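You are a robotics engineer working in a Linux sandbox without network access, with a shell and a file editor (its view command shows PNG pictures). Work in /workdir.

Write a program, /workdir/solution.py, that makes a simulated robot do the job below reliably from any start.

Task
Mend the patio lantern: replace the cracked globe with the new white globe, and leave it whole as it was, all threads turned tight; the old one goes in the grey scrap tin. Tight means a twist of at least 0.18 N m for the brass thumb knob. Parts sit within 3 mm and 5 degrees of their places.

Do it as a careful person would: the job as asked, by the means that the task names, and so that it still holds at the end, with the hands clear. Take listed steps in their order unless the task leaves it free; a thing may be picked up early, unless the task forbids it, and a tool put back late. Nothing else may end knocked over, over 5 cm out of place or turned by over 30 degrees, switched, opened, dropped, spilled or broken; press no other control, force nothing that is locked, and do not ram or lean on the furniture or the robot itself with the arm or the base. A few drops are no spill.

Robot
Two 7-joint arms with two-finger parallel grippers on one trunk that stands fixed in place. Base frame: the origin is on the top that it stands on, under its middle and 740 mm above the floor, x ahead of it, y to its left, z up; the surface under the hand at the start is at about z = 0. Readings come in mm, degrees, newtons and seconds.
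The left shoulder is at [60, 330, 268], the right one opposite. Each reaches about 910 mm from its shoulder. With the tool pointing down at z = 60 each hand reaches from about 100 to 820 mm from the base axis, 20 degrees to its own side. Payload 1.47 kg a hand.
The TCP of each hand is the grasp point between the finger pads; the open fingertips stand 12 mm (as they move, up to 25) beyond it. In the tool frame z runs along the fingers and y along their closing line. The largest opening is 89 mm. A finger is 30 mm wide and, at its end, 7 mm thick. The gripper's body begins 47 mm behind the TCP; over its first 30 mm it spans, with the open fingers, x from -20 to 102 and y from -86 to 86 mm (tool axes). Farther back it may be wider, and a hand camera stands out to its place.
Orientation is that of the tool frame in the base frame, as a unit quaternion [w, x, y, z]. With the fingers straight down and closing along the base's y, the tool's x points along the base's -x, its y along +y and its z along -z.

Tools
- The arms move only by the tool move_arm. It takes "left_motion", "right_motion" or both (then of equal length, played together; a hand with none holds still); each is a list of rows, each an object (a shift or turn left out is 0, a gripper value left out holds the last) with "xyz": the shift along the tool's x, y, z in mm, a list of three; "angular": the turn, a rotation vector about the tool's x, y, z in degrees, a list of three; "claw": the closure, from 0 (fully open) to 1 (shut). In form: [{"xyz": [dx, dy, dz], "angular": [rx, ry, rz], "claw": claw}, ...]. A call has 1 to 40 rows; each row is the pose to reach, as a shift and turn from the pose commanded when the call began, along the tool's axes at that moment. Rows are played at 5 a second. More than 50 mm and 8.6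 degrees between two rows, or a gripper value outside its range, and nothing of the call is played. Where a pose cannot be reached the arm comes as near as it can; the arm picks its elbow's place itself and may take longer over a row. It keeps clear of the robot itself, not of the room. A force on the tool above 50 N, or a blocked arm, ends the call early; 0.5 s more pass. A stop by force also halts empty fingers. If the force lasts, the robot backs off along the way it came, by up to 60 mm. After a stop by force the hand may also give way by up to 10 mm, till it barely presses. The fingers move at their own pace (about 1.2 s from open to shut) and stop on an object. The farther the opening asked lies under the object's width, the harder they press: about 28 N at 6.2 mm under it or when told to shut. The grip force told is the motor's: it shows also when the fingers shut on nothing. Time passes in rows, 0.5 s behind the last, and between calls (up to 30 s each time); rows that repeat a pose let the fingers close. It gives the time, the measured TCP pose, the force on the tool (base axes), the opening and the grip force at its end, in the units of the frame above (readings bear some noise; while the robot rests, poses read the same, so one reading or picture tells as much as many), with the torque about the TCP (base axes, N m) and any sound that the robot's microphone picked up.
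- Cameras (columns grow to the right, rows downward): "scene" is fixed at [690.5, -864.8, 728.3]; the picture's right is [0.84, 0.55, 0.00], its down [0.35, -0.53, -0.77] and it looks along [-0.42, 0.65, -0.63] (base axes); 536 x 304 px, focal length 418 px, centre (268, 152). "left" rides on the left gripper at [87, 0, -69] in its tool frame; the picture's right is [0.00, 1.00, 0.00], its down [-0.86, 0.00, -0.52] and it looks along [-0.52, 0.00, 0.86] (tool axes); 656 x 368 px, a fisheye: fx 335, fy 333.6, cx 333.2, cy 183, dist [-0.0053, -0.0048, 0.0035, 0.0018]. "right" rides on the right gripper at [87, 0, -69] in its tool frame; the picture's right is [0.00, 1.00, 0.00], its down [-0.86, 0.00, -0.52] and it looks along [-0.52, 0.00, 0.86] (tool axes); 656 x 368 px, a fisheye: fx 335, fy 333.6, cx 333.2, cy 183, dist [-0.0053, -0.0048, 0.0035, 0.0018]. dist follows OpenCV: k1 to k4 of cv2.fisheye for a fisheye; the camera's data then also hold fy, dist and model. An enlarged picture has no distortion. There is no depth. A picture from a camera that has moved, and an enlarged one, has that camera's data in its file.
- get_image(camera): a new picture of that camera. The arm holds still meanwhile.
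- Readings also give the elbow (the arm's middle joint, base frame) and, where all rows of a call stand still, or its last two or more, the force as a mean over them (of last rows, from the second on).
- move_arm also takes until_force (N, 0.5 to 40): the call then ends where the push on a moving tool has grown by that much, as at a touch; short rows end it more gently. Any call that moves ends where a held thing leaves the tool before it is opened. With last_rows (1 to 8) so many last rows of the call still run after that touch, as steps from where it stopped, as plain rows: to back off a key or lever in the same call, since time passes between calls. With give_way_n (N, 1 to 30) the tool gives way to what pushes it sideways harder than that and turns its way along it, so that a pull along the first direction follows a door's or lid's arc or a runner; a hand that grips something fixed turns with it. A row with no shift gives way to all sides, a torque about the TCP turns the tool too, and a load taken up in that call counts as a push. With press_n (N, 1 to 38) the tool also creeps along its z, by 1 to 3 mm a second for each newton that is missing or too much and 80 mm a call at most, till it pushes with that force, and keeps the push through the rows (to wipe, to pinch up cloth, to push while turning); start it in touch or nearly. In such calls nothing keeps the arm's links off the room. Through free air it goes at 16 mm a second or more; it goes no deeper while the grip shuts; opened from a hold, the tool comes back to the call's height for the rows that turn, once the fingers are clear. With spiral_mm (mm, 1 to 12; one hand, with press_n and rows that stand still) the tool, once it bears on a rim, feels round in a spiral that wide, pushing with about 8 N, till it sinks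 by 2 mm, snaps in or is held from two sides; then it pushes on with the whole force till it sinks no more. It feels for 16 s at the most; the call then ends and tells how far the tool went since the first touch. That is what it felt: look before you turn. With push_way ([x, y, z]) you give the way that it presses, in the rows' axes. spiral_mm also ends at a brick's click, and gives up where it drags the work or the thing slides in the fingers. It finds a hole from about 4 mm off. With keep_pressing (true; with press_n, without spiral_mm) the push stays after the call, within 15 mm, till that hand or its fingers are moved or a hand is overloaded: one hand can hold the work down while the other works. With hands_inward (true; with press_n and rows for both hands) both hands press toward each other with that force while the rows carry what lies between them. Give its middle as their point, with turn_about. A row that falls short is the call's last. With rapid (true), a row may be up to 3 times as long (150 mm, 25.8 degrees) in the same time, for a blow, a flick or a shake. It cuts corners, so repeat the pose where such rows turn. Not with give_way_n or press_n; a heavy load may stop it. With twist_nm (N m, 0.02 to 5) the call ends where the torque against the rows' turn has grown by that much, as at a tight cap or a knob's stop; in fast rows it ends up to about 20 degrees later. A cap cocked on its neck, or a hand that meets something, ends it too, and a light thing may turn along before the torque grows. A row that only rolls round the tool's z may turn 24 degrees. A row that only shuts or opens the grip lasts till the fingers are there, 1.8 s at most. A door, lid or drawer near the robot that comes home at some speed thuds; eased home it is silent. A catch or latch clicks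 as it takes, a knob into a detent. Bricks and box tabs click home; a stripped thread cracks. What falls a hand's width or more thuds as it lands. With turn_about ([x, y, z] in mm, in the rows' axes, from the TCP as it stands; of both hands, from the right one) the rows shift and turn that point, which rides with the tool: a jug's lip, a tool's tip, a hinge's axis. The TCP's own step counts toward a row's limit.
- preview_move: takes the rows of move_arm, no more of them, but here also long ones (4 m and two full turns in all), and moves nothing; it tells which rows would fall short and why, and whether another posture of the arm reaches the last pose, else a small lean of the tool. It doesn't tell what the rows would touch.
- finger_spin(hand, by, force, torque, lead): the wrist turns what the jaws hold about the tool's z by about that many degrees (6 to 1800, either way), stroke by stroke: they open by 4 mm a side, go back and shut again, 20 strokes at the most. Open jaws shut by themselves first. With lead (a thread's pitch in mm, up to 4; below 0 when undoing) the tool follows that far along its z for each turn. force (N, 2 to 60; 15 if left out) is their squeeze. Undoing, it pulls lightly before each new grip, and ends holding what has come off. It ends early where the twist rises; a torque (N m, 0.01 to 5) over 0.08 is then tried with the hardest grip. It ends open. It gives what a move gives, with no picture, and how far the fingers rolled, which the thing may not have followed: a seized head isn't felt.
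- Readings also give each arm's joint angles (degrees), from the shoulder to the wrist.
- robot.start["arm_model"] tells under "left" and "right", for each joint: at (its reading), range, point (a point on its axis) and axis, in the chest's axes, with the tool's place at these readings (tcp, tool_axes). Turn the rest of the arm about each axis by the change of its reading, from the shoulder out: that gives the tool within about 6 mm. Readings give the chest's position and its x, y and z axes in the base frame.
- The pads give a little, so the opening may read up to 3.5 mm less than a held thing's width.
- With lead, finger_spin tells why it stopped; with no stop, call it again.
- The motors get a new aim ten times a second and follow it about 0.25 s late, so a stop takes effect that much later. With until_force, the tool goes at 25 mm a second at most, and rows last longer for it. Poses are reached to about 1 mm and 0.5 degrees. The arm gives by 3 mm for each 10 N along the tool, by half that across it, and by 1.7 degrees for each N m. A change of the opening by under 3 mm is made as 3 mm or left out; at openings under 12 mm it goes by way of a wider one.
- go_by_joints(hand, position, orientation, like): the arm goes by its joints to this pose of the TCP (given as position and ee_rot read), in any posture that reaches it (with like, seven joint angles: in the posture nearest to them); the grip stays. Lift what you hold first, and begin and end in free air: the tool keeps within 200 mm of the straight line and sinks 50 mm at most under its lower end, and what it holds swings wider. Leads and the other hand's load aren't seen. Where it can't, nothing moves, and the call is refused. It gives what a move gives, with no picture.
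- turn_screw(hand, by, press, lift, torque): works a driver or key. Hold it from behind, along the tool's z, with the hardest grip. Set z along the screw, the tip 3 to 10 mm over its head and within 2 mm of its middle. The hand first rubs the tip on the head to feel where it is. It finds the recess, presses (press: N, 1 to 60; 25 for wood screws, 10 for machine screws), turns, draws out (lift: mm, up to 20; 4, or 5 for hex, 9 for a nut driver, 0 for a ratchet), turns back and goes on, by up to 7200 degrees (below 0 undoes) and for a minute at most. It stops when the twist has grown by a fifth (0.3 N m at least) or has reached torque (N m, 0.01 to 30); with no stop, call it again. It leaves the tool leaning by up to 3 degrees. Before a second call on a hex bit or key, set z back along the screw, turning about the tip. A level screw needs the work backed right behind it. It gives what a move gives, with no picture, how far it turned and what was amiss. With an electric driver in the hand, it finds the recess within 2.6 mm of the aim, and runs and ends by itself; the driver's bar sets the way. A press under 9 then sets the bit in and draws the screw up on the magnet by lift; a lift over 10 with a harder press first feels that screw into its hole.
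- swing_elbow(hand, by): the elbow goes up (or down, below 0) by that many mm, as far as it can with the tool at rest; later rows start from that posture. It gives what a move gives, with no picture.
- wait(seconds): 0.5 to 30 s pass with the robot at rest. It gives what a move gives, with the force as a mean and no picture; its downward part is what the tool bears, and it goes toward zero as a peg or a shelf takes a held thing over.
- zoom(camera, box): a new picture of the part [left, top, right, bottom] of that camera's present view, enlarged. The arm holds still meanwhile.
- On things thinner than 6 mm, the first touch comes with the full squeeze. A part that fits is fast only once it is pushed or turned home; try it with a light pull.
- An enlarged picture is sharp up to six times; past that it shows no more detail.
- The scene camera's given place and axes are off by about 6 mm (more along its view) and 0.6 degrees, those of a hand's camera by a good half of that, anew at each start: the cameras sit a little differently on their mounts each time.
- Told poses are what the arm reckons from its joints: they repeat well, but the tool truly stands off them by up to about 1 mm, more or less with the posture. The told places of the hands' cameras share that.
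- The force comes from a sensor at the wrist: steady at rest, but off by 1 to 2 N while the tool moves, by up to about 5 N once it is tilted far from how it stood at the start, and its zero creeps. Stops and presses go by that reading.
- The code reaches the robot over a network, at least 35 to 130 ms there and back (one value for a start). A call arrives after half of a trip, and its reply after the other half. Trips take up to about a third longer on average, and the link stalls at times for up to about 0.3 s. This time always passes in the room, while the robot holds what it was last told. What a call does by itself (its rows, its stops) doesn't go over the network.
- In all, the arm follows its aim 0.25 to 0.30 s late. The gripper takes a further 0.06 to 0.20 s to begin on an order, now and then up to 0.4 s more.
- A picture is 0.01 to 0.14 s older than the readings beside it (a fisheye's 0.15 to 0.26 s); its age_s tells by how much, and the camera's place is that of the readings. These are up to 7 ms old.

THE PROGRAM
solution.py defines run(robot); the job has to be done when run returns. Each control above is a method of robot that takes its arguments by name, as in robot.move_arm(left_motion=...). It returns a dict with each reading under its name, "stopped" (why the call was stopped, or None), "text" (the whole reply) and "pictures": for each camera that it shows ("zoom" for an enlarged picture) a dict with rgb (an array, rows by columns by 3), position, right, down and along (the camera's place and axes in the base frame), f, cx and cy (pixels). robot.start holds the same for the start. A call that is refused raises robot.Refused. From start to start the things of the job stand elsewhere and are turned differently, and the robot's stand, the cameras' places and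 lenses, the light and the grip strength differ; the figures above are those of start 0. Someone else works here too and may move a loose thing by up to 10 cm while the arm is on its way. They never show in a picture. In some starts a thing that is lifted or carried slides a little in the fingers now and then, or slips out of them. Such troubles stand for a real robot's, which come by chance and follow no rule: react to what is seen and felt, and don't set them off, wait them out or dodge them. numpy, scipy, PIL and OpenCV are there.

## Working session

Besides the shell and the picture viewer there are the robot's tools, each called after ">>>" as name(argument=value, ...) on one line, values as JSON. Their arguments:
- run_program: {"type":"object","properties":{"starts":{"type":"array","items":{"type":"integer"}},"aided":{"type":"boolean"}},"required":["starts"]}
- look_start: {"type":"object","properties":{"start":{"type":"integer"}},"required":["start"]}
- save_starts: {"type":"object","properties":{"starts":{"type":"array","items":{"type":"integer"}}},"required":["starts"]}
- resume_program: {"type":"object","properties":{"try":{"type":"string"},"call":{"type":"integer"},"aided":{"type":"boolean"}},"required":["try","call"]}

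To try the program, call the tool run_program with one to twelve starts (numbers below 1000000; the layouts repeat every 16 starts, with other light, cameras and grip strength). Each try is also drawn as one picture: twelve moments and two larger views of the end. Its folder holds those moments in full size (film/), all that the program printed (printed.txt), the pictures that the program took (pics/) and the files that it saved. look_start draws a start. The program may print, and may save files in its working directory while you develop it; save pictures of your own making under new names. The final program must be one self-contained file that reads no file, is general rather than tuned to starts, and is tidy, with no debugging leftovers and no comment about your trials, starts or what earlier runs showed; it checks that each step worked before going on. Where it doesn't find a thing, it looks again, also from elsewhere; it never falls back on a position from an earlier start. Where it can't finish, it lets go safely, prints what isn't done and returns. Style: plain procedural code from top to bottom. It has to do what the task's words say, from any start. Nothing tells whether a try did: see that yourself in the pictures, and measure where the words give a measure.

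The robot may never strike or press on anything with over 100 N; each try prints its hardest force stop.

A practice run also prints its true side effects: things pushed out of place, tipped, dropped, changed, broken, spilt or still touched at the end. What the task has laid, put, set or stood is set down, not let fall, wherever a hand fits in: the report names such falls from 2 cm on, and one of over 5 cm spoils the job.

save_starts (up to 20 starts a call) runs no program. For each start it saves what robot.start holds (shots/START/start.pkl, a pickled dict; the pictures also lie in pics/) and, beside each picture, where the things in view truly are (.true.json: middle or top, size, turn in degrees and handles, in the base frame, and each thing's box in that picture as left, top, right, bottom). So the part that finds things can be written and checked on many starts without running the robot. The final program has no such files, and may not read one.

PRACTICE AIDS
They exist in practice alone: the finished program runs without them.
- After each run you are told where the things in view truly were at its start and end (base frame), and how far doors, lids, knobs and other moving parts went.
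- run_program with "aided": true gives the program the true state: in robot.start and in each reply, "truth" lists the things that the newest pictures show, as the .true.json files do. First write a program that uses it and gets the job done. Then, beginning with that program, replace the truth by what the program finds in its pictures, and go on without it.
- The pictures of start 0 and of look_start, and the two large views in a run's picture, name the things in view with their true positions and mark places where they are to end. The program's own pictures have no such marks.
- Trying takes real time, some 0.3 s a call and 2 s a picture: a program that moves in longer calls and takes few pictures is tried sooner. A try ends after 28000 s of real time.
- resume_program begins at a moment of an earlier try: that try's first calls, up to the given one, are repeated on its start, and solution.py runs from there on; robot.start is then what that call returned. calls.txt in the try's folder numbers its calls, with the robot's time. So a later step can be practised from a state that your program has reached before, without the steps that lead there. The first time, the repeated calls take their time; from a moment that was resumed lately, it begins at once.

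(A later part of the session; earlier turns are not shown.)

```bash
cd /workdir && cat src/f_kin.py src/g_motion.py src/h_plan.py
```

```text
# ---------------------------------------------------------------- the arms' kinematics
# All of these take many postures at once: joints has the shape (n, 7).


def forward(arm, joints):
    """Points on the joint axes, the axes, and the TCP with its rotation."""
    rot, shift = np.tile(np.eye(3), (len(joints), 1, 1)), np.zeros((len(joints), 3))
    points, axes = [], []
    for point, axis, angle in zip(arm.points, arm.axes, np.radians(joints - arm.at).T[..., None, None]):
        points.append(rot @ point + shift)
        axes.append(rot @ axis)
        cross = np.cross(np.eye(3), axis)
        rot = rot @ (np.eye(3) + np.sin(angle) * cross + (1 - np.cos(angle)) * (cross @ cross))
        shift = points[-1] - rot @ point
    return np.stack(points, 1), np.stack(axes, 1), rot @ arm.model_tcp + shift, rot @ arm.model_rot


def follow(arm, joints, tcp, rot, rounds=3):
    """Joints that reach the poses with the least motion, as the arm moves them, and the miss in mm."""
    lever = 250.0
    for k in range(rounds + 1):
        points, axes, now, now_rot = forward(arm, joints)
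        miss = np.hstack([tcp - now, lever * Rotation.from_matrix(rot @ now_rot.transpose(0, 2, 1)).as_rotvec()])
        if k == rounds:
            return joints, np.linalg.norm(miss, axis=1)
        columns = np.concatenate([np.cross(axes, now[:, None] - points), lever * axes], 2)
        damped = columns.transpose(0, 2, 1) @ columns + 100.0 * np.eye(6)
        step = np.degrees(columns @ np.linalg.solve(damped, miss[..., None]))[..., 0]
        step /= np.maximum(abs(step).max(1, keepdims=True) / 25.0, 1.0)
        joints = np.clip(joints + step, *arm.limits.T)


def make_arm(hand, start):
    model = start["arm_model"][hand]
    chest, tilt = np.array(start["chest position"]), np.array(start["chest axes"])
    return SimpleNamespace(
        hand=hand, side=1.0 if hand == "left" else -1.0, at=np.array(model["at"]), limits=np.array(model["range"]),
        points=np.array(model["point"]) @ tilt + chest, axes=unit(np.array(model["axis"]) @ tilt),
        model_tcp=np.array(model["tcp"]) @ tilt + chest,
        model_rot=Rotation.from_matrix((np.array(model["tool_axes"]) @ tilt).T).as_matrix(),
        aim=np.array(start[hand + "_position"], float), aim_rot=from_quat(start[hand + "_ee_rot"]),
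        mount=np.zeros(6), zero=np.zeros(3), zero_twist=0.0, holds=None, grip=None, width=0.0, balks=[])


def link_balls(arm, joints):
    """Centres (n, m, 3) and radii (m) of balls that cover the arm: six for the upper arm, then elbow to wrist."""
    points, axes, _, _ = forward(arm, joints)
    shoulder, upper, elbow, wrist, flange = (points[:, k] for k in (1, 2, 3, 5, 6))
    knee = wrist - axes[:, 4] * ((wrist - elbow) * axes[:, 4]).sum(1, keepdims=True)
    inward = -arm.side * axes[:, 1]
    centres = [shoulder + f * (upper - shoulder) + mm * inward
               for f, mm in ((0, 0), (0, 62), (0.28, 55), (0.45, 10), (0.7, 0), (1, 0))]
    centres += [elbow] + [knee + f * (wrist - knee) for f in (0.2, 0.4, 0.6, 0.8, 1.0)] + [(wrist + flange) / 2, flange]
    return np.stack(centres, 1), np.array([65, 58, 60, 65, 60, 70, 90, 75, 55, 60, 70, 70, 65, 55.0])


def natural_joints(arm, tcp, rot):
    """The elbow-up postures for poses, and by how many mm they miss."""
    azimuth = heading(tcp - arm.points[1])
    seed = np.tile([0.0, 0.0, 0.0, 80.0, 0.0, 80.0, 0.0], (len(tcp), 1))
    seed[:, 0], seed[:, 6] = -arm.side * azimuth, arm.side * wrap(yaw_of(rot) - azimuth)
    return follow(arm, seed, tcp, rot, 12)


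def drift_of(arm, joints):
    """How far, in mm, the arm in these postures is from its natural ones; and those."""
    natural, _ = natural_joints(arm, *forward(arm, joints)[2:])
    return np.linalg.norm(link_balls(arm, joints)[0] - link_balls(arm, natural)[0], axis=-1).max(1), natural


def is_flipped(joints):
    """Whether the elbow or the wrist has gone through its straight position."""
    return joints[3] < 12 or joints[5] < -10 or abs(joints[4]) > 130


def hand_balls(opening):
    """Balls (x, y, z, radius in the tool frame) that cover gripper and camera; fingers first."""
    y, tip = opening / 2, tip_reach(opening)
    balls = [(x, s * (y + 4), tip - 8, 8) for x in (-8, 8) for s in (-1, 1)]
    balls += [(0, s * (y + 6), tip - 32, 16) for s in (-1, 1)] + [(0, s * (y + 20), tip - 62, 22) for s in (-1, 1)]
    balls += [(0, s * 28, -95, 42) for s in (-1, 1)] + [(0, 0, -135, 50), (87, 0, -72, 24), (68, 0, -105, 30)]
    return np.array(balls, float)

# ---------------------------------------------------------------- moving and looking
# A pose is (tcp, rot). arm.aim and arm.aim_rot follow the pose that the arm was last told.

GIVE = np.array([0.15, 0.15, 0.3])    # mm that the upright tool yields for each newton


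class Mishap(Exception):
    """A step went wrong and can be tried again. Its arguments: what happened, then the things that are in doubt."""


class Failure(Exception):
    """The job cannot go on."""


def call(job, name, **arguments):
    try:
        reply = getattr(job.robot, name)(**arguments)
    except job.robot.Refused as refusal:
        raise Mishap("%s was refused: %s" % (name, refusal))
    job.now.update(reply)
    return reply


def reading(job, arm, name):
    return np.array(job.now[arm.hand + "_" + name], float)


def pose_of(job, arm):
    return reading(job, arm, "position"), from_quat(job.now[arm.hand + "_ee_rot"])


def claw_for(opening):
    return float(np.interp(opening, [0, 12.9, 26.9, 44.6, 58, 70.8, 88.8], [1, 0.85, 0.7, 0.5, 0.35, 0.2, 0]))


def line(start, end, mm, degrees=8.0):
    """Poses on the straight way from start (left out) to end."""
    swing = Rotation.from_matrix(start[1].T @ end[1]).as_rotvec(degrees=True)
    count = int(np.ceil(max(np.linalg.norm(end[0] - start[0]) / mm, np.linalg.norm(swing) / degrees, 1)))
    return [(start[0] + (end[0] - start[0]) * f, start[1] @ turn(swing * f)) for f in np.arange(1, count + 1) / count]


def rows_for(arm, poses, opening=None):
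    claw = {} if opening is None else {"claw": claw_for(opening)}
    return [{"xyz": ((tcp - arm.aim) @ arm.aim_rot).tolist(), **claw,
             "angular": Rotation.from_matrix(arm.aim_rot.T @ rot).as_rotvec(degrees=True).tolist()}
            for tcp, rot in poses]


def play(job, arm, poses, opening=None, **options):
    """Move through the poses. Tells whether the last one was reached without a stop."""
    for first in range(0, len(poses), 40):
        chunk = poses[first:first + 40]
        reply = call(job, "move_arm", **{arm.hand + "_motion": rows_for(arm, chunk, opening)}, **options)
        arm.aim, arm.aim_rot = chunk[-1]
        balked = "out of reach" in reply["text"] or "blocked" in (reply["stopped"] or "")
        if balked or reply["stopped"]:
            arm.aim, arm.aim_rot = pose_of(job, arm)
            if balked and np.linalg.norm(arm.aim - poses[-1][0]) > 5:
                arm.balks += [(arm.aim, arm.aim_rot), poses[-1]]
            return False
    return True


def move(job, arm, tcp, rot=None, mm=35.0, stay=0, opening=None, **options):
    """Move straight to a pose and stay there for some rows."""
    end = np.array(tcp, float), arm.aim_rot if rot is None else rot
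    return play(job, arm, line((arm.aim, arm.aim_rot), end, mm) + [end] * stay, opening, **options)


def settle(job, arm, tcp, rot=None, tries=3):
    """Come down onto a pose in free air, and again while the readings show a miss."""
    rot = arm.aim_rot if rot is None else rot
    for _ in range(tries):
        play(job, arm, line((arm.aim, arm.aim_rot), (tcp + 4 * UP, rot), 35.0) + [(tcp, rot)] * 2)
        now, now_rot = pose_of(job, arm)
        lean = Rotation.from_matrix(now_rot @ arm.aim_rot.T).as_rotvec(degrees=True)
        arm.aim, arm.aim_rot = arm.aim + 0.75 * (now - arm.aim), turn(0.75 * lean) @ arm.aim_rot
        if np.linalg.norm((now - tcp) * [1, 1, 0.5]) < 0.5:
            break
    arm.zero, arm.zero_twist = reading(job, arm, "wrist_force"), reading(job, arm, "wrist_torque")[2]


def felt(job, arm):
    """The force on the tool, less what it read when it last settled in free air."""
    return reading(job, arm, "wrist_force") - arm.zero


def set_fingers(job, arm, opening):
    call(job, "move_arm", **{arm.hand + "_motion": [{"claw": claw_for(opening)}]})


def go_by_joints(job, arm, tcp, rot, joints=None):
    """Go to a pose in a given posture, or else in the natural one."""
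    joints = natural_joints(arm, tcp[None], rot[None])[0][0] if joints is None else joints
    call(job, "go_by_joints", hand=arm.hand, position=tcp.tolist(), orientation=to_quat(rot), like=joints.tolist())
    arm.aim, arm.aim_rot = pose_of(job, arm)


def straighten(job, arm):
    """Swing the elbow toward its natural place as far as it will go, in steps so short that the tool hardly moves."""
    tcp, rot, before = arm.aim, arm.aim_rot, np.inf
    while True:
        joints = reading(job, arm, "joint angles")[None]
        if is_flipped(joints[0]):
            raise Mishap("the arm is in an awkward posture")
        (drift,), natural = drift_of(arm, joints)
        if not 25 < drift < before - 3:
            return
        step, before = (natural - joints) * min(25.0 / abs(natural - joints).max(), 1.0), drift
        try:
            go_by_joints(job, arm, tcp, rot, follow(arm, joints + step, tcp[None], rot[None])[0][0])
        except Mishap:
            return


def view_from(job, picture, arm=None):
    """A picture with its camera's data, ready for measuring."""
    view = SimpleNamespace(
        at=np.array(picture["position"], float), dist=picture.get("dist"),
        axes=unit(np.array([picture[k] for k in ("right", "down", "along")])).T,
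        focal=np.array([picture["f"], picture.get("fy", picture["f"])]),
        centre=np.array([picture["cx"], picture["cy"]]), rgb=picture["rgb"], hand=arm and arm.hand,
        tone=cv2.GaussianBlur(np.log(picture["rgb"].astype(np.float32) + 20), (0, 0), 1.0))
    if arm:
        view.tcp, view.rot = pose_of(job, arm)
        view.opening = float(reading(job, arm, "opening"))
        remount(view, arm.mount)
    return view


def look(job, arm):
    """A wide view from a hand's camera."""
    return view_from(job, call(job, "get_image", camera=arm.hand)["pictures"][arm.hand], arm)


def look_closely(job, arm, bodies, margin):
    """An enlarged view of the bodies with a margin round them."""
    rims = [foot + np.array(ring(bulk(shape)[0] + margin, 0, bulk(shape)[1])) @ frame_of(axis).T
            for shape, foot, axis in bodies]
    rows, cols = job.robot.start["pictures"][arm.hand]["rgb"].shape[:2]
    pixels = np.clip(project(view_from_mount(job, arm), np.vstack(rims)), 0, [cols, rows])
    half = np.clip(np.ptp(pixels, axis=0).max() / 2, 30, rows / 2 - 1)
    middle = np.clip((pixels.min(0) + pixels.max(0)) / 2, half, [cols - half, rows - half])
    box = np.concatenate([middle - half, middle + half]).tolist()
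    return view_from(job, call(job, "zoom", camera=arm.hand, box=box)["pictures"]["zoom"], arm)


def view_from_mount(job, arm):
    """Where the hand's camera now is, without a picture."""
    start = job.robot.start
    view = view_from(job, start["pictures"][arm.hand])
    tcp, rot = pose_of(job, arm)
    change = rot @ from_quat(start[arm.hand + "_ee_rot"]).T
    view.at, view.axes = tcp + change @ (view.at - start[arm.hand + "_position"]), change @ view.axes
    return view


def unfold(job):
    """Raise both hands apart, turning their cameras outward."""
    ways = {}
    for arm in job.arms:
        tcp, rot = arm.aim + [0, 0, max(420 - arm.aim[2], 10)], arm.aim_rot
        end = np.array([400.0, 230.0 * arm.side, 480.0])
        unwind = arm.side * reading(job, arm, "joint angles")[6]
        ways[arm.hand] = [(arm.aim + (tcp - arm.aim) * f, rot) for f in np.linspace(0.2, 1, 5)]
        ways[arm.hand] += [(tcp + (end - tcp) * f, rot @ turn([0, 0, unwind * f])) for f in np.linspace(0.05, 1, 20)]
    call(job, "move_arm", **{arm.hand + "_motion": rows_for(arm, ways[arm.hand]) for arm in job.arms})
    for arm in job.arms:
        arm.aim, arm.aim_rot = pose_of(job, arm)


def roll(job, arm, degrees, step=23.0, **options):
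    """Turn the tool about its own axis; positive screws in."""
    count = int(np.ceil(abs(degrees) / step))
    poses = [(arm.aim, arm.aim_rot @ turn([0, 0, degrees * (k + 1) / count])) for k in range(count)]
    return play(job, arm, poses, **options)


def wrist_of(arm):
    """How far the camera is turned from the arm's own direction; it falls as the hand screws in."""
    return wrap(yaw_of(arm.aim_rot) - azimuth_of(arm, arm.aim))

# ---------------------------------------------------------------- keeping clear

MARGIN = 25.0
WRISTS = np.arange(-135.0, 136.0, 15.0)    # turns of the camera away from the arm's own direction
FAIR = 4.0                                 # a pose that costs less needs no second thought
BLOCKED = 18.0                             # and one that costs more is not tried


def bulk(shape):
    """Radius and height of the cylinder round a shape."""
    return np.vstack(SECTIONS[shape]).max(0)


def middle_of(body):
    shape, foot, axis = body
    return foot + axis * bulk(shape)[1] / 2


def reversed_body(body):
    shape, foot, axis = body
    return shape, foot + axis * bulk(shape)[1], -axis


def resting_body(shape, place, axis):
    """The body with this axis that has its middle over a place and its lowest point as high as that."""
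    radii, heights = np.vstack(SECTIONS[shape]).T
    lowest = (heights * axis[2] - radii * np.hypot(*axis[:2])).min()
    return shape, place - axis * [1, 1, 0] * heights.max() / 2 - UP * lowest, axis


def outside(*excess):
    """Signed distance to a block, from how far points lie beyond its faces."""
    excess = np.stack(excess, -1)
    return np.linalg.norm(np.maximum(excess, 0), axis=-1) + np.minimum(excess.max(-1), 0)


def cylinder_gap(points, foot, axis, radius, height):
    z = (points - foot) @ axis
    r = np.sqrt(np.maximum(((points - foot) ** 2).sum(-1) - z * z, 0.0))
    return outside(r - radius, abs(z - height / 2) - height / 2)


def ball_gap(points, centres, radii):
    return (np.linalg.norm(points[..., None, :] - centres, axis=-1) - radii).min(-1)


def thing_gap(job, points, skip=()):
    """Distance from points to the nearest thing on the table, or to the robot's feet and mast."""
    gaps = [cylinder_gap(points, foot, axis, *bulk(shape))
            for name, (shape, foot, axis) in job.parts.items() if name not in skip]
    gaps += [cylinder_gap(points, arm.points[1] * [1, 1, 0], UP, 62, 230) for arm in job.arms]
    gaps.append(cylinder_gap(points, np.zeros(3), UP, 62, 130))
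    gaps.append(cylinder_gap(points, np.array([-15.0, 0, 100]), unit(np.array([-135.0, 0, 650])), 32, 700))
    if job.tin and "tin" not in skip:
        _, foot, way = job.tin
        local = (points - foot + 10 * UP) @ turn([0, 0, heading(way)])
        gaps.append(outside(*np.moveaxis(abs(local) - TIN, -1, 0)))
    if job.leaflet:
        foot, yaw = job.leaflet
        x, y, z = np.moveaxis((points - foot) @ turn([0, 0, yaw]), -1, 0)
        front, back, top = 0.5 * z - 0.866 * (y + 96), y + 0.147 * z - 96, z - 265
        gaps.append(outside(abs(x) - 210, np.maximum.reduce([front, back, top])) - 8)
    return np.min(gaps, axis=0)


def beyond(hull, points):
    """How far points lie outside a convex hull on the table."""
    return (points[..., :2] @ hull.equations[:, :2].T + hull.equations[:, 2]).max(-1)


def load_balls(arm):
    """Points round both ends of the held part, in the tool frame, with radius 0."""
    if not arm.holds:
        return np.zeros((0, 4))
    shape, foot, axis = arm.grip
    radius, height = bulk(shape)
    points = foot + np.array(ring(radius, 0, height))[::2] @ frame_of(axis).T
    return np.column_stack([points, np.zeros(len(points))])


def posture_cost(job, arm, joints, opening, skip, load):
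    """For postures: how near each comes to anything, to a joint's end, or to a straight elbow or wrist. 0 is best."""
    _, _, tcp, rot = forward(arm, joints)
    links, link_radii = link_balls(arm, joints)
    local = np.vstack([load, hand_balls(opening)])
    hand = tcp[:, None] + local[:, :3] @ rot.transpose(0, 2, 1)
    centres, radii = np.hstack([hand, links[:, 6:]]), np.append(local[:, 3], link_radii[6:])

    other = next(a for a in job.arms if a is not arm)
    other_links, other_radii = link_balls(other, reading(job, other, "joint angles")[None])
    other_hand = hand_balls(89.0)
    other_centres = np.vstack([other_links[0], other.aim + other_hand[:, :3] @ other.aim_rot.T])
    to_other = ball_gap(centres, other_centres, np.append(other_radii, other_hand[:, 3]))
    # The load and the fingers may come lower than the rest.
    to_table = centres[..., 2] + np.repeat([5, 40, 0], [len(load), 8, len(radii) - len(load) - 8])
    gap = np.min([thing_gap(job, centres, skip), to_other, to_table, 15 - beyond(job.room, centres)], axis=0)
    own = ball_gap(hand, links[:, None, :7], link_radii[:7]) - local[:, 3]
    gap = np.minimum((gap - radii).min(1), own.min(1))

    slack = np.minimum(joints - arm.limits[:, 0], arm.limits[:, 1] - joints).min(1)
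    excess = [(MARGIN - gap) / 10, (10 - slack) / 5,
              (65 - joints[:, 3]) / 20, (abs(joints[:, 4]) - 90) / 10, (15 - joints[:, 5]) / 5]
    return (np.maximum(excess, 0) ** 2).sum(0)


def pose_cost(job, arm, tcp, rot, opening, skip=(), load=np.zeros((0, 4))):
    """The cost of an array of poses in their natural postures. Those near one at which the arm has balked cost more."""
    shape = tcp.shape[:-1]
    joints, miss = natural_joints(arm, tcp.reshape(-1, 3), np.broadcast_to(rot, shape + (3, 3)).reshape(-1, 3, 3))
    swung = np.maximum(abs(joints[:, 2]) - 30, 0) / 15
    cost = (posture_cost(job, arm, joints, opening, skip, load) + miss ** 2 + swung ** 2).reshape(shape)
    for place, way in arm.balks:
        cost += 3 * np.exp(-(np.linalg.norm(tcp - place, axis=-1) / 60) ** 2 - 8 * (3 - (rot * way).sum((-1, -2))))
    return cost


def azimuth_of(arm, point):
    return heading(point - arm.points[1])


def reach_to(arm, point):
    return apart(point, arm.points[1])


def cheapest_way(cost, start, end):
    """The cheapest chain of neighbouring cells from start to end."""
    total = np.full(cost.shape, np.inf)
    total[start] = 0.0
    for _ in range(2 * sum(cost.shape)):
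        total = np.minimum(total, minimum_filter(total, 3, mode="nearest") + cost)
    way = [end]
    while way[-1] != start:
        corner = np.maximum(np.array(way[-1]) - 1, 0)
        around = total[tuple(slice(low, cell + 2) for low, cell in zip(corner, way[-1]))]
        way.append(tuple(corner + np.unravel_index(around.argmin(), around.shape)))
    return tuple(np.array(way[::-1]).T)


def route_through(job, arm, corners, tcp, rot, opening):
    """The cost and poses of the best way through corners (azimuth, radius, wrist, tilt); it may rise, sink and bend."""
    steps = [corners[0]]
    for a, b in zip(corners, corners[1:]):
        length = np.hypot(np.radians(b[0] - a[0]) * max(a[1], b[1]), b[1] - a[1])
        steps += [*np.linspace(a, b, int(max(length / 30, *abs(b - a)[2:] / 12)) + 3)[1:]]
    azimuth, radius, wrist, tilt = np.array(steps).T[..., None, None]
    bends = np.arange(-3, 4)[:, None] * min(4.0 * len(steps), 50.0)
    bulge = np.sin(np.linspace(0, np.pi, len(steps)))[:, None, None]
    load = load_balls(arm)
    floor = min(arm.aim[2], tcp[2], (22 - load[:, :3] @ rot[2]).max() if arm.holds else np.inf)
    heights = np.unique([*np.arange(floor, 520, 25.0), arm.aim[2], tcp[2]])
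    places = arm.points[1] * [1, 1, 0] + level(azimuth) * (radius + bends * bulge)[..., None] + UP * heights[:, None]
    rots = tool_down(azimuth + wrist, tilt)
    cost = pose_cost(job, arm, places, rots, opening, [arm.holds], load) + 0.02 + 0.0004 * abs(bends)
    cost += 0.0008 * heights if arm.holds else 0.01 * np.maximum(115 - heights, 0)
    first, last = np.searchsorted(heights, [arm.aim[2], tcp[2]])
    way = cheapest_way(cost, (0, 3, first), (len(steps) - 1, 3, last))

    points = np.vstack([arm.aim, places[way], tcp])
    points = (points[:-2] + 4 * points[1:-1] + points[2:]) / 6
    poses = [(arm.aim, arm.aim_rot), *zip(points[1:-1], rots[way[0][1:-1], 0, 0]), (tcp, rot)]
    return float(cost[way].sum()), [pose for a, b in zip(poses, poses[1:]) for pose in line(a, b, 45.0)]


def route(job, arm, tcp, rot, opening):
    """Poses that lead round the shoulder to a pose, clear of things: low with a load, else above all loose parts."""
    first, last = (np.array([azimuth_of(arm, p), reach_to(arm, p), wrap(yaw_of(r) - azimuth_of(arm, p)), tilt_of(r)])
                   for p, r in ((arm.aim, arm.aim_rot), (tcp, rot)))
    plans = [[first, last]]
    if max(first[3], last[3]) > 10:    # with the tool upright on the way
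        plans.append([first, first * [1, 1, 1, 0], last * [1, 1, 1, 0], last])
    if arm.holds and abs(first[2] - last[2]) > 30:    # turning at the lower end
        low, high = (first, last) if arm.aim[2] < tcp[2] else (last, first)
        plans.append([first, np.append(low[:2], high[2:]), last])
    _, poses = min((route_through(job, arm, corners, tcp, rot, opening) for corners in plans), key=lambda way: way[0])
    tcps, rots = map(np.array, zip((arm.aim, arm.aim_rot), *poses))
    cost = pose_cost(job, arm, tcps, rots, opening, [arm.holds], load_balls(arm))
    if cost.max() > max(BLOCKED, cost[0] + FAIR):
        raise Mishap("there is no clear way for the arm")
    return poses


def parts_on_lantern(job):
    return [name for name, (_, foot, _) in job.parts.items()
            if apart(foot, job.parts["base"][1]) < 12 and all(arm.holds != name for arm in job.arms)]


def slant_of(arm):
    """The tool's tilt at which the held part is upright."""
    return np.degrees(np.arctan2(arm.grip[2][0], -arm.grip[2][2]))


def stances(job, arm, name, foot):
    """For each tilt that the part allows: the cost and best rotation to hold it standing at foot and to lift it."""
    width, height, depth, tilts = GRIPS[PARTS[name][0]]
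    skip, rise = [name, "tin"] if foot[2] > 2 else [name], 60.0
    if foot[2] > 30:
        skip, rise = parts_on_lantern(job) + [name], POST_TOP + 12 - foot[2]
    if arm.holds:
        tilts = [slant_of(arm)]
    tilts = np.array(tilts, float)[:, None]
    rots = tool_down(azimuth_of(arm, foot) + WRISTS, tilts)
    tcps = foot + UP * (height + np.array([0, rise])[:, None, None, None]) - depth * rots[..., 2]
    cost = pose_cost(job, arm, tcps, rots, min(width + 30, 89), skip).sum(0) + (WRISTS / 150) ** 2 + (tilts / 40) ** 2
    return cost.min(1), rots[np.arange(len(rots)), cost.argmin(1)]


def best_grip(job, arms, name, *feet):
    """The cheapest way for one of the arms to hold a part at all these places: cost, arm and rotations."""
    choices = []
    for arm in arms:
        costs, rots = zip(*(stances(job, arm, name, foot) for foot in feet))
        k = np.sum(costs, axis=0).argmin()
        choices.append((float(np.sum(costs, axis=0)[k]), arm, [r[k] for r in rots]))
    return min(choices, key=lambda choice: choice[0])


def free_swing(job, arm):
    """The widest range of WRISTS through which the hand can turn the knob, and the cost there."""
    foot = job.parts["base"][1]
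    tcps = foot + UP * np.array([168.0, 185.0])[:, None, None] + np.zeros((len(WRISTS), 3))
    cost = pose_cost(job, arm, tcps, tool_down(azimuth_of(arm, foot) + WRISTS), 45.0, parts_on_lantern(job)).max(0)
    low = high = (cost + (WRISTS / 150) ** 2).argmin()
    free = np.append(cost < cost[low] + 1.0, False)
    while free[low - 1]:
        low -= 1
    while free[high + 1]:
        high += 1
    return WRISTS[low], WRISTS[high], float(cost[low:high + 1].min())


def free_spots(job, name, *near):
    """Places on the table where a part can stand well apart from the rest, the handiest first."""
    spots = np.dstack([GRID, np.zeros(GRID.shape[:2])])[::4, ::4][job.table[::4, ::4]]
    gap = thing_gap(job, spots + UP * 20, [name]) - bulk(PARTS[name][0])[0]
    way = sum(apart(spots, point) for point in near) / len(near)
    reach = reach_to(job.worker, spots)
    order = np.argsort(way + 6 * np.maximum(60 - gap, 0) + 20 * np.maximum(abs(reach - 450) - 175, 0))
    chosen = []
    for spot in spots[order][gap[order] > 30]:
        if len(chosen) < 20 and all(np.linalg.norm(spot - other) > 50 for other in chosen):
            chosen.append(spot)
    if not chosen:
        raise Failure("there is no free spot for the " + name)
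    return chosen
```

```bash
cd /workdir && cat src/i_survey.py src/j_handle.py src/k_knob.py
```

```text
# ---------------------------------------------------------------- the survey

# Poses (x, y toward the arm's side, z, yaw toward that side, tilt) from which a hand surveys; it rests in the last.
LOOKOUTS = [(350, 200, 500, -10, 0), (600, 200, 500, -10, 31), (330, 340, 680, 0, 35)]
MORE_LOOKOUTS = [(480, 260, 620, 35, 15), (330, 160, 560, -60, 0), LOOKOUTS[-1]]


def lookout_pose(arm, x, y, z, yaw, tilt):
    return np.array([x, y * arm.side, z], float), tool_down(yaw * arm.side, tilt)


def place_things(job, views):
    """Find the things in wide views and note them in job. Gives the names of those that are missing."""
    maps = carve(views)
    allowed = np.any([reach_to(arm, GRID) < 950 for arm in job.arms], axis=0)
    allowed &= (GRID[..., 0] > -50) & (abs(GRID[..., 1]) < 700) & (apart(GRID, np.zeros(2)) >= 60)
    for arm in job.arms:
        allowed &= reach_to(arm, GRID) >= 80
    found = {}
    for name, radius in (("leaflet", 90), ("lantern", 65), ("tin", 70), ("new globe", 0)):
        found[name] = match(maps, name, allowed)
        if found[name]:
            allowed &= apart(GRID, found[name][0]) >= radius
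    missing = [name for name in ("lantern", "tin", "new globe") if not found[name]]
    if missing:
        return missing

    job.parts = {name: (shape, found["lantern"][0] + UP * z, UP) for name, (shape, z) in PARTS.items()}
    job.parts["new globe"] = "globe", found["new globe"][0], UP
    job.tin = "tin", found["tin"][0], level(found["tin"][1])
    job.leaflet = found["leaflet"] and found["leaflet"][:2]

    # The table spans at least what stands on it, and the room at least the robot and the wood in view.
    standing = [arm.points[1] + [0, s * 50, 0] for arm in job.arms for s in (-1, 1)]
    standing += [found[name][0] + 50 * level(angle) for name in found if found[name] for angle in range(0, 360, 45)]
    bare = (maps["free"][0] > 0.5).astype(np.uint8)
    inside = beyond(ConvexHull(np.array(standing)[:, :2]), GRID) < -45
    job.table = inside & (cv2.blur(bare.astype(float), (15, 15)) > 0.95)
    wood = GRID[cv2.erode(bare, np.ones((3, 3))) > 0]
    job.room = ConvexHull(np.vstack([wood, [(x, y) for x in (-200, 300) for y in (-480, 480)]]))
    return []


def survey(job):
    unfold(job)
    views = []
    for lookouts in (LOOKOUTS, MORE_LOOKOUTS):
        for arm in job.arms:
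            if lookouts is LOOKOUTS:
                go_by_joints(job, arm, *lookout_pose(arm, *lookouts[0]))
            for lookout in lookouts:
                move(job, arm, *lookout_pose(arm, *lookout), stay=1)
                views.append(look(job, arm))
        missing = place_things(job, views)
        if not missing:
            return
    raise Failure("could not find the " + " and the ".join(missing))


def choose_worker(job):
    """The arm that is better placed for the work at the lantern."""
    def cost(arm):
        low, high, least = free_swing(job, arm)
        return least + (270 - (high - low)) / 60 + abs(reach_to(arm, job.parts["base"][1]) - 400) / 200
    return min(job.arms, key=cost)

# ---------------------------------------------------------------- locating parts from close by

SEEN = 0.62    # the least score of an outline that is really there


def sound_rows(job, arm, poses, opening):
    """How many of the poses the arm can follow before its own choice of posture gets it into trouble."""
    joints = [reading(job, arm, "joint angles")[None]]
    for tcp, rot in poses:
        joints.append(follow(arm, joints[-1], tcp[None], rot[None], 4)[0])
    joints = np.vstack(joints[1:])
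    drift, natural = drift_of(arm, joints)
    cost, least = (posture_cost(job, arm, j, opening, [arm.holds], load_balls(arm)) for j in (joints, natural))
    return int(np.append((drift > 140) | (drift > 25) & (cost > least + 1), True).argmax())


def travel(job, arm, tcp, rot, opening=None):
    """Go to a pose through free air, and keep the elbow up."""
    width = opening or float(reading(job, arm, "opening"))
    poses = route(job, arm, tcp, rot, width) + [(tcp, rot)]
    while poses:
        count = sound_rows(job, arm, poses, width)
        if count < min(3, len(poses)):
            straighten(job, arm)
            count = max(sound_rows(job, arm, poses, width), 3)
        play(job, arm, poses[:count], opening)
        check_held(job, arm)
        if np.linalg.norm(reading(job, arm, "position") - poses[:count][-1][0]) > 15:
            raise Mishap("the arm was stopped on its way")
        poses = poses[count:]
    if drift_of(arm, reading(job, arm, "joint angles")[None])[0][0] > 70:
        straighten(job, arm)
        check_held(job, arm)


def rest(job, arm):
    pose = lookout_pose(arm, *LOOKOUTS[-1])
    if np.linalg.norm(arm.aim - pose[0]) > 30:
        travel(job, arm, *pose)


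def take_turn(job, arm):
    """Make room for an arm."""
    if job.active is not arm:
        rest(job, job.active)
    job.active = arm


def held_body(job, arm):
    shape, foot, axis = arm.grip
    tcp, rot = pose_of(job, arm)
    return shape, tcp + rot @ foot, rot @ axis


def check_held(job, arm):
    if arm.holds and reading(job, arm, "opening") < arm.width - 5:
        name, job.parts[arm.holds], arm.holds = arm.holds, held_body(job, arm), None
        raise Mishap("the %s slipped out" % name, name)


def group_of(job, name):
    """The parts that stand together with this one, from the bottom up."""
    together = parts_on_lantern(job)
    return together if name in together else [name]


def bystanders(job, names):
    """The bodies of all other parts that are not in a hand."""
    return [body for name, body in job.parts.items() if name not in [*names, *(arm.holds for arm in job.arms)]]


def top_of(job, name):
    """The height of all that stands with a part."""
    return max(foot[2] + max(axis[2], 0) * bulk(shape)[1] + np.hypot(*axis[:2]) * bulk(shape)[0]
               for shape, foot, axis in (job.parts[other] for other in group_of(job, name)))


def height_over(job, name, rot, opening):
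    """The height of the TCP at which the fingertips clear all that stands with a part."""
    return top_of(job, name) + 12 + tip_drop(rot, opening)


def measure(job, view, names, radius, cover=()):
    """Note where parts that stand together are, within a radius of their noted place. Tells whether they show."""
    bodies = [job.parts[name] for name in names]
    others = [*cover, *bystanders(job, names)]
    shift, score = search([view], bodies, radius, 1.5, others)
    if score < SEEN:
        return False
    bodies, _, _ = fit_bodies([view], shifted(bodies, shift), [(2.0, 0.1, 0.05)] * len(bodies), others)
    for name, (shape, foot, _) in zip(names, bodies):
        job.parts[name] = shape, np.append(foot[:2], job.parts[name][1][2]), job.parts[name][2]
    return True


def measure_grip(job, arm, view, others=()):
    """Note how the held part sits in the fingers. Unless it has clearly slid, its height tells how far off it is."""
    check_held(job, arm)
    body = held_body(job, arm)
    (best,), (share,), _ = fit_bodies([view], [body], [(1.0, 0.2, 0.3)], others)
    (slid,), (slid_share,), _ = fit_bodies([view], [body], [(4.0, 4.0, 4.0)], others, reaches=WIDE_REACHES)
    if slid_share > share + 0.1:
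        ray, moved = slid[1] - view.at, slid[1] - body[1]
        aside = moved - ray * moved[2] / ray[2]
        best = slid if np.linalg.norm(aside) > 2.5 else shifted([body], aside)[0]
    arm.grip = body[0], (best[1] - view.tcp) @ view.rot, best[2] @ view.rot


def grip_pose(name, foot, rot):
    _, height, depth, _ = GRIPS[PARTS[name][0]]
    return foot + UP * height - depth * rot[:, 2]


def locate(job, arm, name, radius):
    """Take a close look at a part and all that stands with it."""
    names = group_of(job, name)
    if not measure(job, look_closely(job, arm, [job.parts[other] for other in names], radius), names, radius):
        raise Mishap("the %s is not where it was" % names[0], names[0])


def hover_over(job, arm, name, rot, opening):
    """Bring the open hand over a part, its fingertips above all that stands there, and locate the part."""
    for _ in range(3):
        foot = job.parts[name][1]
        travel(job, arm, np.append(grip_pose(name, foot, rot)[:2], height_over(job, name, rot, opening)), rot, opening)
        locate(job, arm, name, 16)
        if np.linalg.norm(job.parts[name][1] - foot) < 8:
            return


def fit_mount(views, bodies):
    """From upright views of the whole lantern at several yaws: its bodies, and the change of the camera's mounting."""
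    sights = [([search([view], shifted(bodies, UP * rise), 26, 2.0) for view in views], rise)
              for rise in range(-15, 16, 3)]
    found, rise = max(sights, key=lambda sight: sum(score for _, score in sight[0]))
    if min(score for _, score in found) < SEEN:
        raise Mishap("the lantern is not where it was", "base")
    # The lantern seems shifted by its own offset, and against that of the camera, which turns with the hand.
    terms = np.vstack([np.hstack([np.eye(2), -view.rot[:2, :2]]) for view in views])
    seems = np.concatenate([shift[:2] for shift, _ in found])
    x, y, *offset = np.linalg.solve(terms.T @ terms + np.diag([0, 0, 0.02, 0.02]), terms.T @ seems)
    rough = np.array([*offset, rise, 0, 0, 0])
    for view in views:
        remount(view, rough)
    bodies, share, fine = fit_bodies(views, shifted(bodies, [x, y, 0]), [(5, 0.1, 0.05)] * len(bodies), (), (3, 0.3))
    if share[-2:].min() < 0.5:
        raise Mishap("the lantern's outline does not fit its pictures")
    return bodies, rough + fine


def calibrate(job):
    """Find the lantern exactly, and with it how the worker's camera truly sits."""
    arm, names, foot = job.worker, parts_on_lantern(job), job.parts["base"][1]
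    bodies = [(PARTS[name][0], foot + UP * PARTS[name][1], UP) for name in names]
    low, high, _ = free_swing(job, arm)
    wrists = np.linspace(max(low, -110), min(high, 110), 3)
    over = foot + UP * 192 - level(azimuth_of(arm, foot)) * max(reach_to(arm, foot) - 675, 0)
    travel(job, arm, over + UP * 4, tool_down(azimuth_of(arm, foot) + wrists[0]), 89.0)
    views = []
    for wrist in wrists:
        roll(job, arm, wrist_of(arm) - wrist)
        settle(job, arm, over, tool_down(azimuth_of(arm, foot) + wrist), tries=1)
        views.append(look_closely(job, arm, bodies, 20))
    bodies, change = fit_mount(views, bodies)
    arm.mount = arm.mount + change
    for name, (shape, found, _) in zip(names, bodies):
        job.parts[name] = shape, np.append(found[:2], PARTS[name][1]), UP


# ---------------------------------------------------------------- picking up and putting down


def grasp(job, arm, name, width=None):
    """Shut the fingers on a part and note how it sits."""
    set_fingers(job, arm, 0)
    shape, foot, axis = job.parts[name]
    arm.width = width or GRIPS[shape][0]
    if abs(reading(job, arm, "opening") - arm.width) > 4:
        raise Mishap("the fingers missed the " + name, name)
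    tcp, rot = pose_of(job, arm)
    arm.holds, arm.grip = name, (shape, (foot - tcp) @ rot * [1, 0, 1], unit(axis @ rot * [1, 0, 1]))


def release(job, arm):
    """Let go of what the hand holds and rise clear of it."""
    name, opening = arm.holds, min(arm.width + 24, 89)
    job.parts[name], arm.holds = held_body(job, arm), None
    set_fingers(job, arm, opening)
    move(job, arm, np.append(arm.aim[:2], height_over(job, name, arm.aim_rot, opening)), stay=1)


def lift(job, arm):
    """Raise the held part clear of the table or the post; one that sticks is let back."""
    name, start, height = arm.holds, arm.aim, held_body(job, arm)[1][2]
    clear = move(job, arm, start + UP * (POST_TOP + 10 - height if height > 30 else 25), mm=5, until_force=6)
    check_held(job, arm)
    if not clear:
        lower(job, arm, height)
        release(job, arm)
        raise Mishap("the %s did not come free" % name, name)


def pick(job, arm, name, rot):
    opening = min(GRIPS[PARTS[name][0]][0] + 26, 89)
    hover_over(job, arm, name, rot, opening)
    tcp = grip_pose(name, job.parts[name][1], rot)
    if not move(job, arm, tcp + UP * 12, rot, mm=5, until_force=5):
        raise Mishap("the fingers met something over the " + name, name)
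    settle(job, arm, tcp, rot, tries=2)
    grasp(job, arm, name)
    lift(job, arm)


def carrying_pose(arm, foot, rot):
    """The pose, near rot, that has the held part upright with its foot there."""
    _, grip_foot, grip_axis = arm.grip
    rot = turn(np.degrees(np.cross(rot @ grip_axis, UP))) @ rot
    return foot - rot @ grip_foot, rot


def lower(job, arm, height):
    """Lower the held part till it touches, at most a little under a height. Gives the height of its foot."""
    down = arm.aim + UP * (height - held_body(job, arm)[1][2])
    if arm.aim[2] - down[2] < 12 or move(job, arm, down + UP * 6, mm=3, until_force=3):
        move(job, arm, down - UP * 4, mm=1.2, until_force=3)
    check_held(job, arm)
    return held_body(job, arm)[1][2]


def placing_pose(arm, spot, rot):
    """The pose near rot in which the held part, upright if it nearly is, or a fingertip touches down at a spot."""
    shape, grip_foot, grip_axis = arm.grip
    if lean_of(rot @ grip_axis) < 30:
        rot = carrying_pose(arm, spot, rot)[1]
    tcp = resting_body(shape, spot, rot @ grip_axis)[1] - rot @ grip_foot
    return np.append(tcp[:2], max(tcp[2], spot[2] + tip_drop(rot, arm.width))), rot


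def set_down(job, arm, spot, rot):
    """Set the held part down on the table or in the tin. Tells whether it stands upright."""
    name = arm.holds
    tcp, rot = placing_pose(arm, spot, rot)
    if np.linalg.norm(tcp + UP * 35 - arm.aim) > 25:
        travel(job, arm, tcp + UP * 35, rot)
    measure_grip(job, arm, look_closely(job, arm, [held_body(job, arm)], 10))
    tcp, rot = placing_pose(arm, spot, rot)
    settle(job, arm, tcp + UP * 25, rot, tries=1)
    height = (tcp + rot @ arm.grip[1])[2]
    if lower(job, arm, height) > height + 6:
        raise Mishap("the %s met something on its way down" % name)
    release(job, arm)
    shape, foot, axis = job.parts[name]
    if lean_of(axis) < 30:
        job.parts[name] = shape, np.append(foot[:2], spot[2]), UP
        locate(job, arm, name, 8)
    return lean_of(axis) < 30


def resting_tilt(shape, slant):
    """The tool's tilt that stands a part held at this slant or else lays it down. The hood tips onto its foot."""
    stands = abs(slant - np.mean(SWING)) < 55
    return np.where(stands, slant, slant - np.sign(slant) * (70 if shape == "hood" else 90)), stands


def put_down(job, arm):
    """Set the held part on the handiest free spot, with room to take it up again. Tells whether it stands upright."""
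    tilt, stands = resting_tilt(arm.grip[0], slant_of(arm))
    tilts = [tilt] if stands or arm.holds == "hood" else [tilt, SWING[int(slant_of(arm) < 0)]]
    spots = np.array(free_spots(job, arm.holds, arm.aim, job.parts["base"][1]))
    yaws = azimuth_of(arm, spots)[:, None] + WRISTS
    rots = tool_down(yaws, np.array(tilts)[:, None, None, None])
    ahead, _, height = placing_pose(arm, np.zeros(3), tool_down(0.0, tilt))[0]
    tcps = spots[:, None] + level(yaws) * ahead + UP * (height + np.array([0, 50])[:, None, None, None])
    tcps = np.broadcast_to(tcps, (len(tilts), *tcps.shape))
    cost = pose_cost(job, arm, tcps, rots, min(arm.width + 30, 89), [arm.holds]).sum((0, 1))
    cost += (WRISTS / 150) ** 2 + abs(WRISTS - wrist_of(arm)) / 150 + apart(spots, arm.aim)[:, None] / 120
    spot, wrist = np.unravel_index(cost.argmin(), cost.shape)
    return set_down(job, arm, spots[spot], rots[0, 0, spot, wrist])


def line_up(job, arm, rot, height, radius):
    """Look at the held part and the lantern together, and bring the part over its seat at that height."""
    names = group_of(job, "base")
    view = look_closely(job, arm, [held_body(job, arm), *(job.parts[name] for name in names)], 6)
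    measure_grip(job, arm, view, [job.parts[name] for name in names])
    if not measure(job, view, names, radius, [held_body(job, arm)]):
        raise Mishap("the lantern is not where it was", "base")
    if arm.holds == "knob" and np.linalg.norm(arm.grip[1] - [0, 0, sum(GRIPS["knob"][1:3])]) > 2.5:
        raise Mishap("the knob has slid in the fingers", "knob")
    seat = job.parts["new globe" if arm.holds == "guard" else "base"][1]
    settle(job, arm, *carrying_pose(arm, np.append(seat[:2], height), rot))


def stack(job, arm, rot):
    """Lower the held part onto its seat on the lantern, without letting go."""
    name, (shape, seat) = arm.holds, PARTS[arm.holds]
    seat = POST_TOP - 0.4 if name == "knob" else seat
    travel(job, arm, *carrying_pose(arm, job.parts["base"][1] + UP * (POST_TOP + 12), rot))
    line_up(job, arm, rot, ENTRY[shape], 16)
    for tried in range(5):
        if tried or ENTRY[shape] < POST_TOP:
            line_up(job, arm, rot, ENTRY[shape], 6)
        if tried > 1:
            settle(job, arm, arm.aim + 1.3 * level(120.0 * tried))
        if lower(job, arm, seat) < seat + 2.5:
            return
        move(job, arm, arm.aim + UP * (ENTRY[shape] + 4 - held_body(job, arm)[1][2]), mm=6)
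    raise Mishap("the %s does not go onto its seat" % name, name)

# ---------------------------------------------------------------- the thread
# The hand bears down while it turns the knob, so that friction keeps the lantern from turning along.
# job.risen is how many mm the knob stands over its seat, or None while it is off the post.

TIGHT = 0.18


def twist(job, arm):
    """The torque that resists screwing in."""
    return float(reading(job, arm, "wrist_torque")[2] - arm.zero_twist)


def bear(job, arm, force):
    """Press down with a force and yield to any push from the side."""
    for _ in range(6):
        excess = felt(job, arm) - UP * force
        if abs(excess[2]) < 1.5 + 0.1 * force and np.linalg.norm(excess[:2]) < 1.5 + 0.1 * force:
            return
        move(job, arm, arm.aim + GIVE * np.clip(excess, -12, 12), stay=1)


def screw(job, arm, degrees, step, torque=None):
    """Turn the held knob, inward if positive. Tells whether the torque ended the turn."""
    before = wrist_of(arm)
    roll(job, arm, degrees, step, **({"twist_nm": torque} if torque else {}))
    job.risen = float(np.clip(job.risen - PITCH * (before - wrist_of(arm)) / 360, 0.0, THREAD))
    return "torque" in (job.now["stopped"] or "")


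def take_knob(job, arm, wrist, deeper=0.0):
    """Take a new, well centred hold of the knob on the post, with the hand at that wrist angle."""
    if arm.holds:
        arm.holds = None
        set_fingers(job, arm, 50)
    foot = np.append(job.parts["base"][1][:2], PARTS["knob"][1] + job.risen)
    job.parts["knob"] = "knob", foot, UP
    over = grip_pose("knob", foot, tool_down(0.0)) + UP * 14
    if apart(over, arm.aim) > 8 or abs(tilt_of(arm.aim_rot)) > 4:
        hover_over(job, arm, "knob", tool_down(azimuth_of(arm, foot) + wrist), 50.0)
    else:
        move(job, arm, over, tool_down(yaw_of(arm.aim_rot)), opening=50)
        roll(job, arm, wrist_of(arm) - wrist)
        locate(job, arm, "knob", 8)
    rot = tool_down(azimuth_of(arm, foot) + wrist)
    settle(job, arm, grip_pose("knob", job.parts["knob"][1], rot) - UP * deeper, rot)
    grasp(job, arm, "knob")


def is_attached(job, arm):
    """Pull lightly at the held knob. One that is free is left a little above the post."""
    eased = arm.aim + GIVE * felt(job, arm)
    move(job, arm, eased + UP * 2.2, mm=2, stay=2)
    if felt(job, arm)[2] > -2.5 and move(job, arm, eased + UP * 9, mm=1.5, until_force=3) and felt(job, arm)[2] > -2.5:
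        job.risen = None
        return False
    move(job, arm, eased, mm=3)
    return True


def wrench(job, arm, wrist, degrees):
    """Turn the knob with the fingertips pressed on the hood, which leaves the grip all its friction for turning."""
    take_knob(job, arm, wrist, deeper=1.5)
    bear(job, arm, 30)
    for _ in range(round(abs(degrees) / 24)):
        screw(job, arm, np.sign(degrees) * 24, 2.0)
        bear(job, arm, 30)
    bear(job, arm, 0)


def unscrew(job, arm):
    """Undo the knob and end with it in the hand."""
    low, high, _ = free_swing(job, arm)
    stuck = job.risen < 0.5
    for _ in range(int(4000 / (high - low))):
        if stuck:
            wrench(job, arm, low, -48)
        take_knob(job, arm, low)
        bear(job, arm, 6)
        stuck = screw(job, arm, low - high, 15.0, 0.14) and job.risen < 1.5
        if not is_attached(job, arm):
            return
    raise Failure("the knob does not come off")


def tighten(job, arm, wrist, torque):
    """Turn the knob with the fingertips clear of the hood. Tells whether it resisted with that torque."""
    take_knob(job, arm, wrist, deeper=-1.5)
    bear(job, arm, 12)
    tight = screw(job, arm, 36, 1.5, float(np.clip(torque - twist(job, arm), 0.1, 0.35)))
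    bear(job, arm, 0)
    return tight


def screw_on(job, arm):
    """Run the knob down the post and tighten it."""
    low, high, _ = free_swing(job, arm)
    torques = [TIGHT + 0.05, TIGHT + 0.04, TIGHT + 0.02, TIGHT + 0.01]
    for _ in range(int(4000 / (high - low))):
        if not arm.holds or wrist_of(arm) < high - 20:
            take_knob(job, arm, high)
        bear(job, arm, 9)
        snug = screw(job, arm, wrist_of(arm) - low, 12.0, 0.1)
        if not is_attached(job, arm):
            raise Mishap("the knob did not catch the thread")
        if snug and job.risen < 2:
            tight = tighten(job, arm, high, torques.pop(0))
            wrench(job, arm, high, 24)
            if tight:
                return release(job, arm)
            if not torques:
                break
    raise Failure("the knob does not get tight")
```

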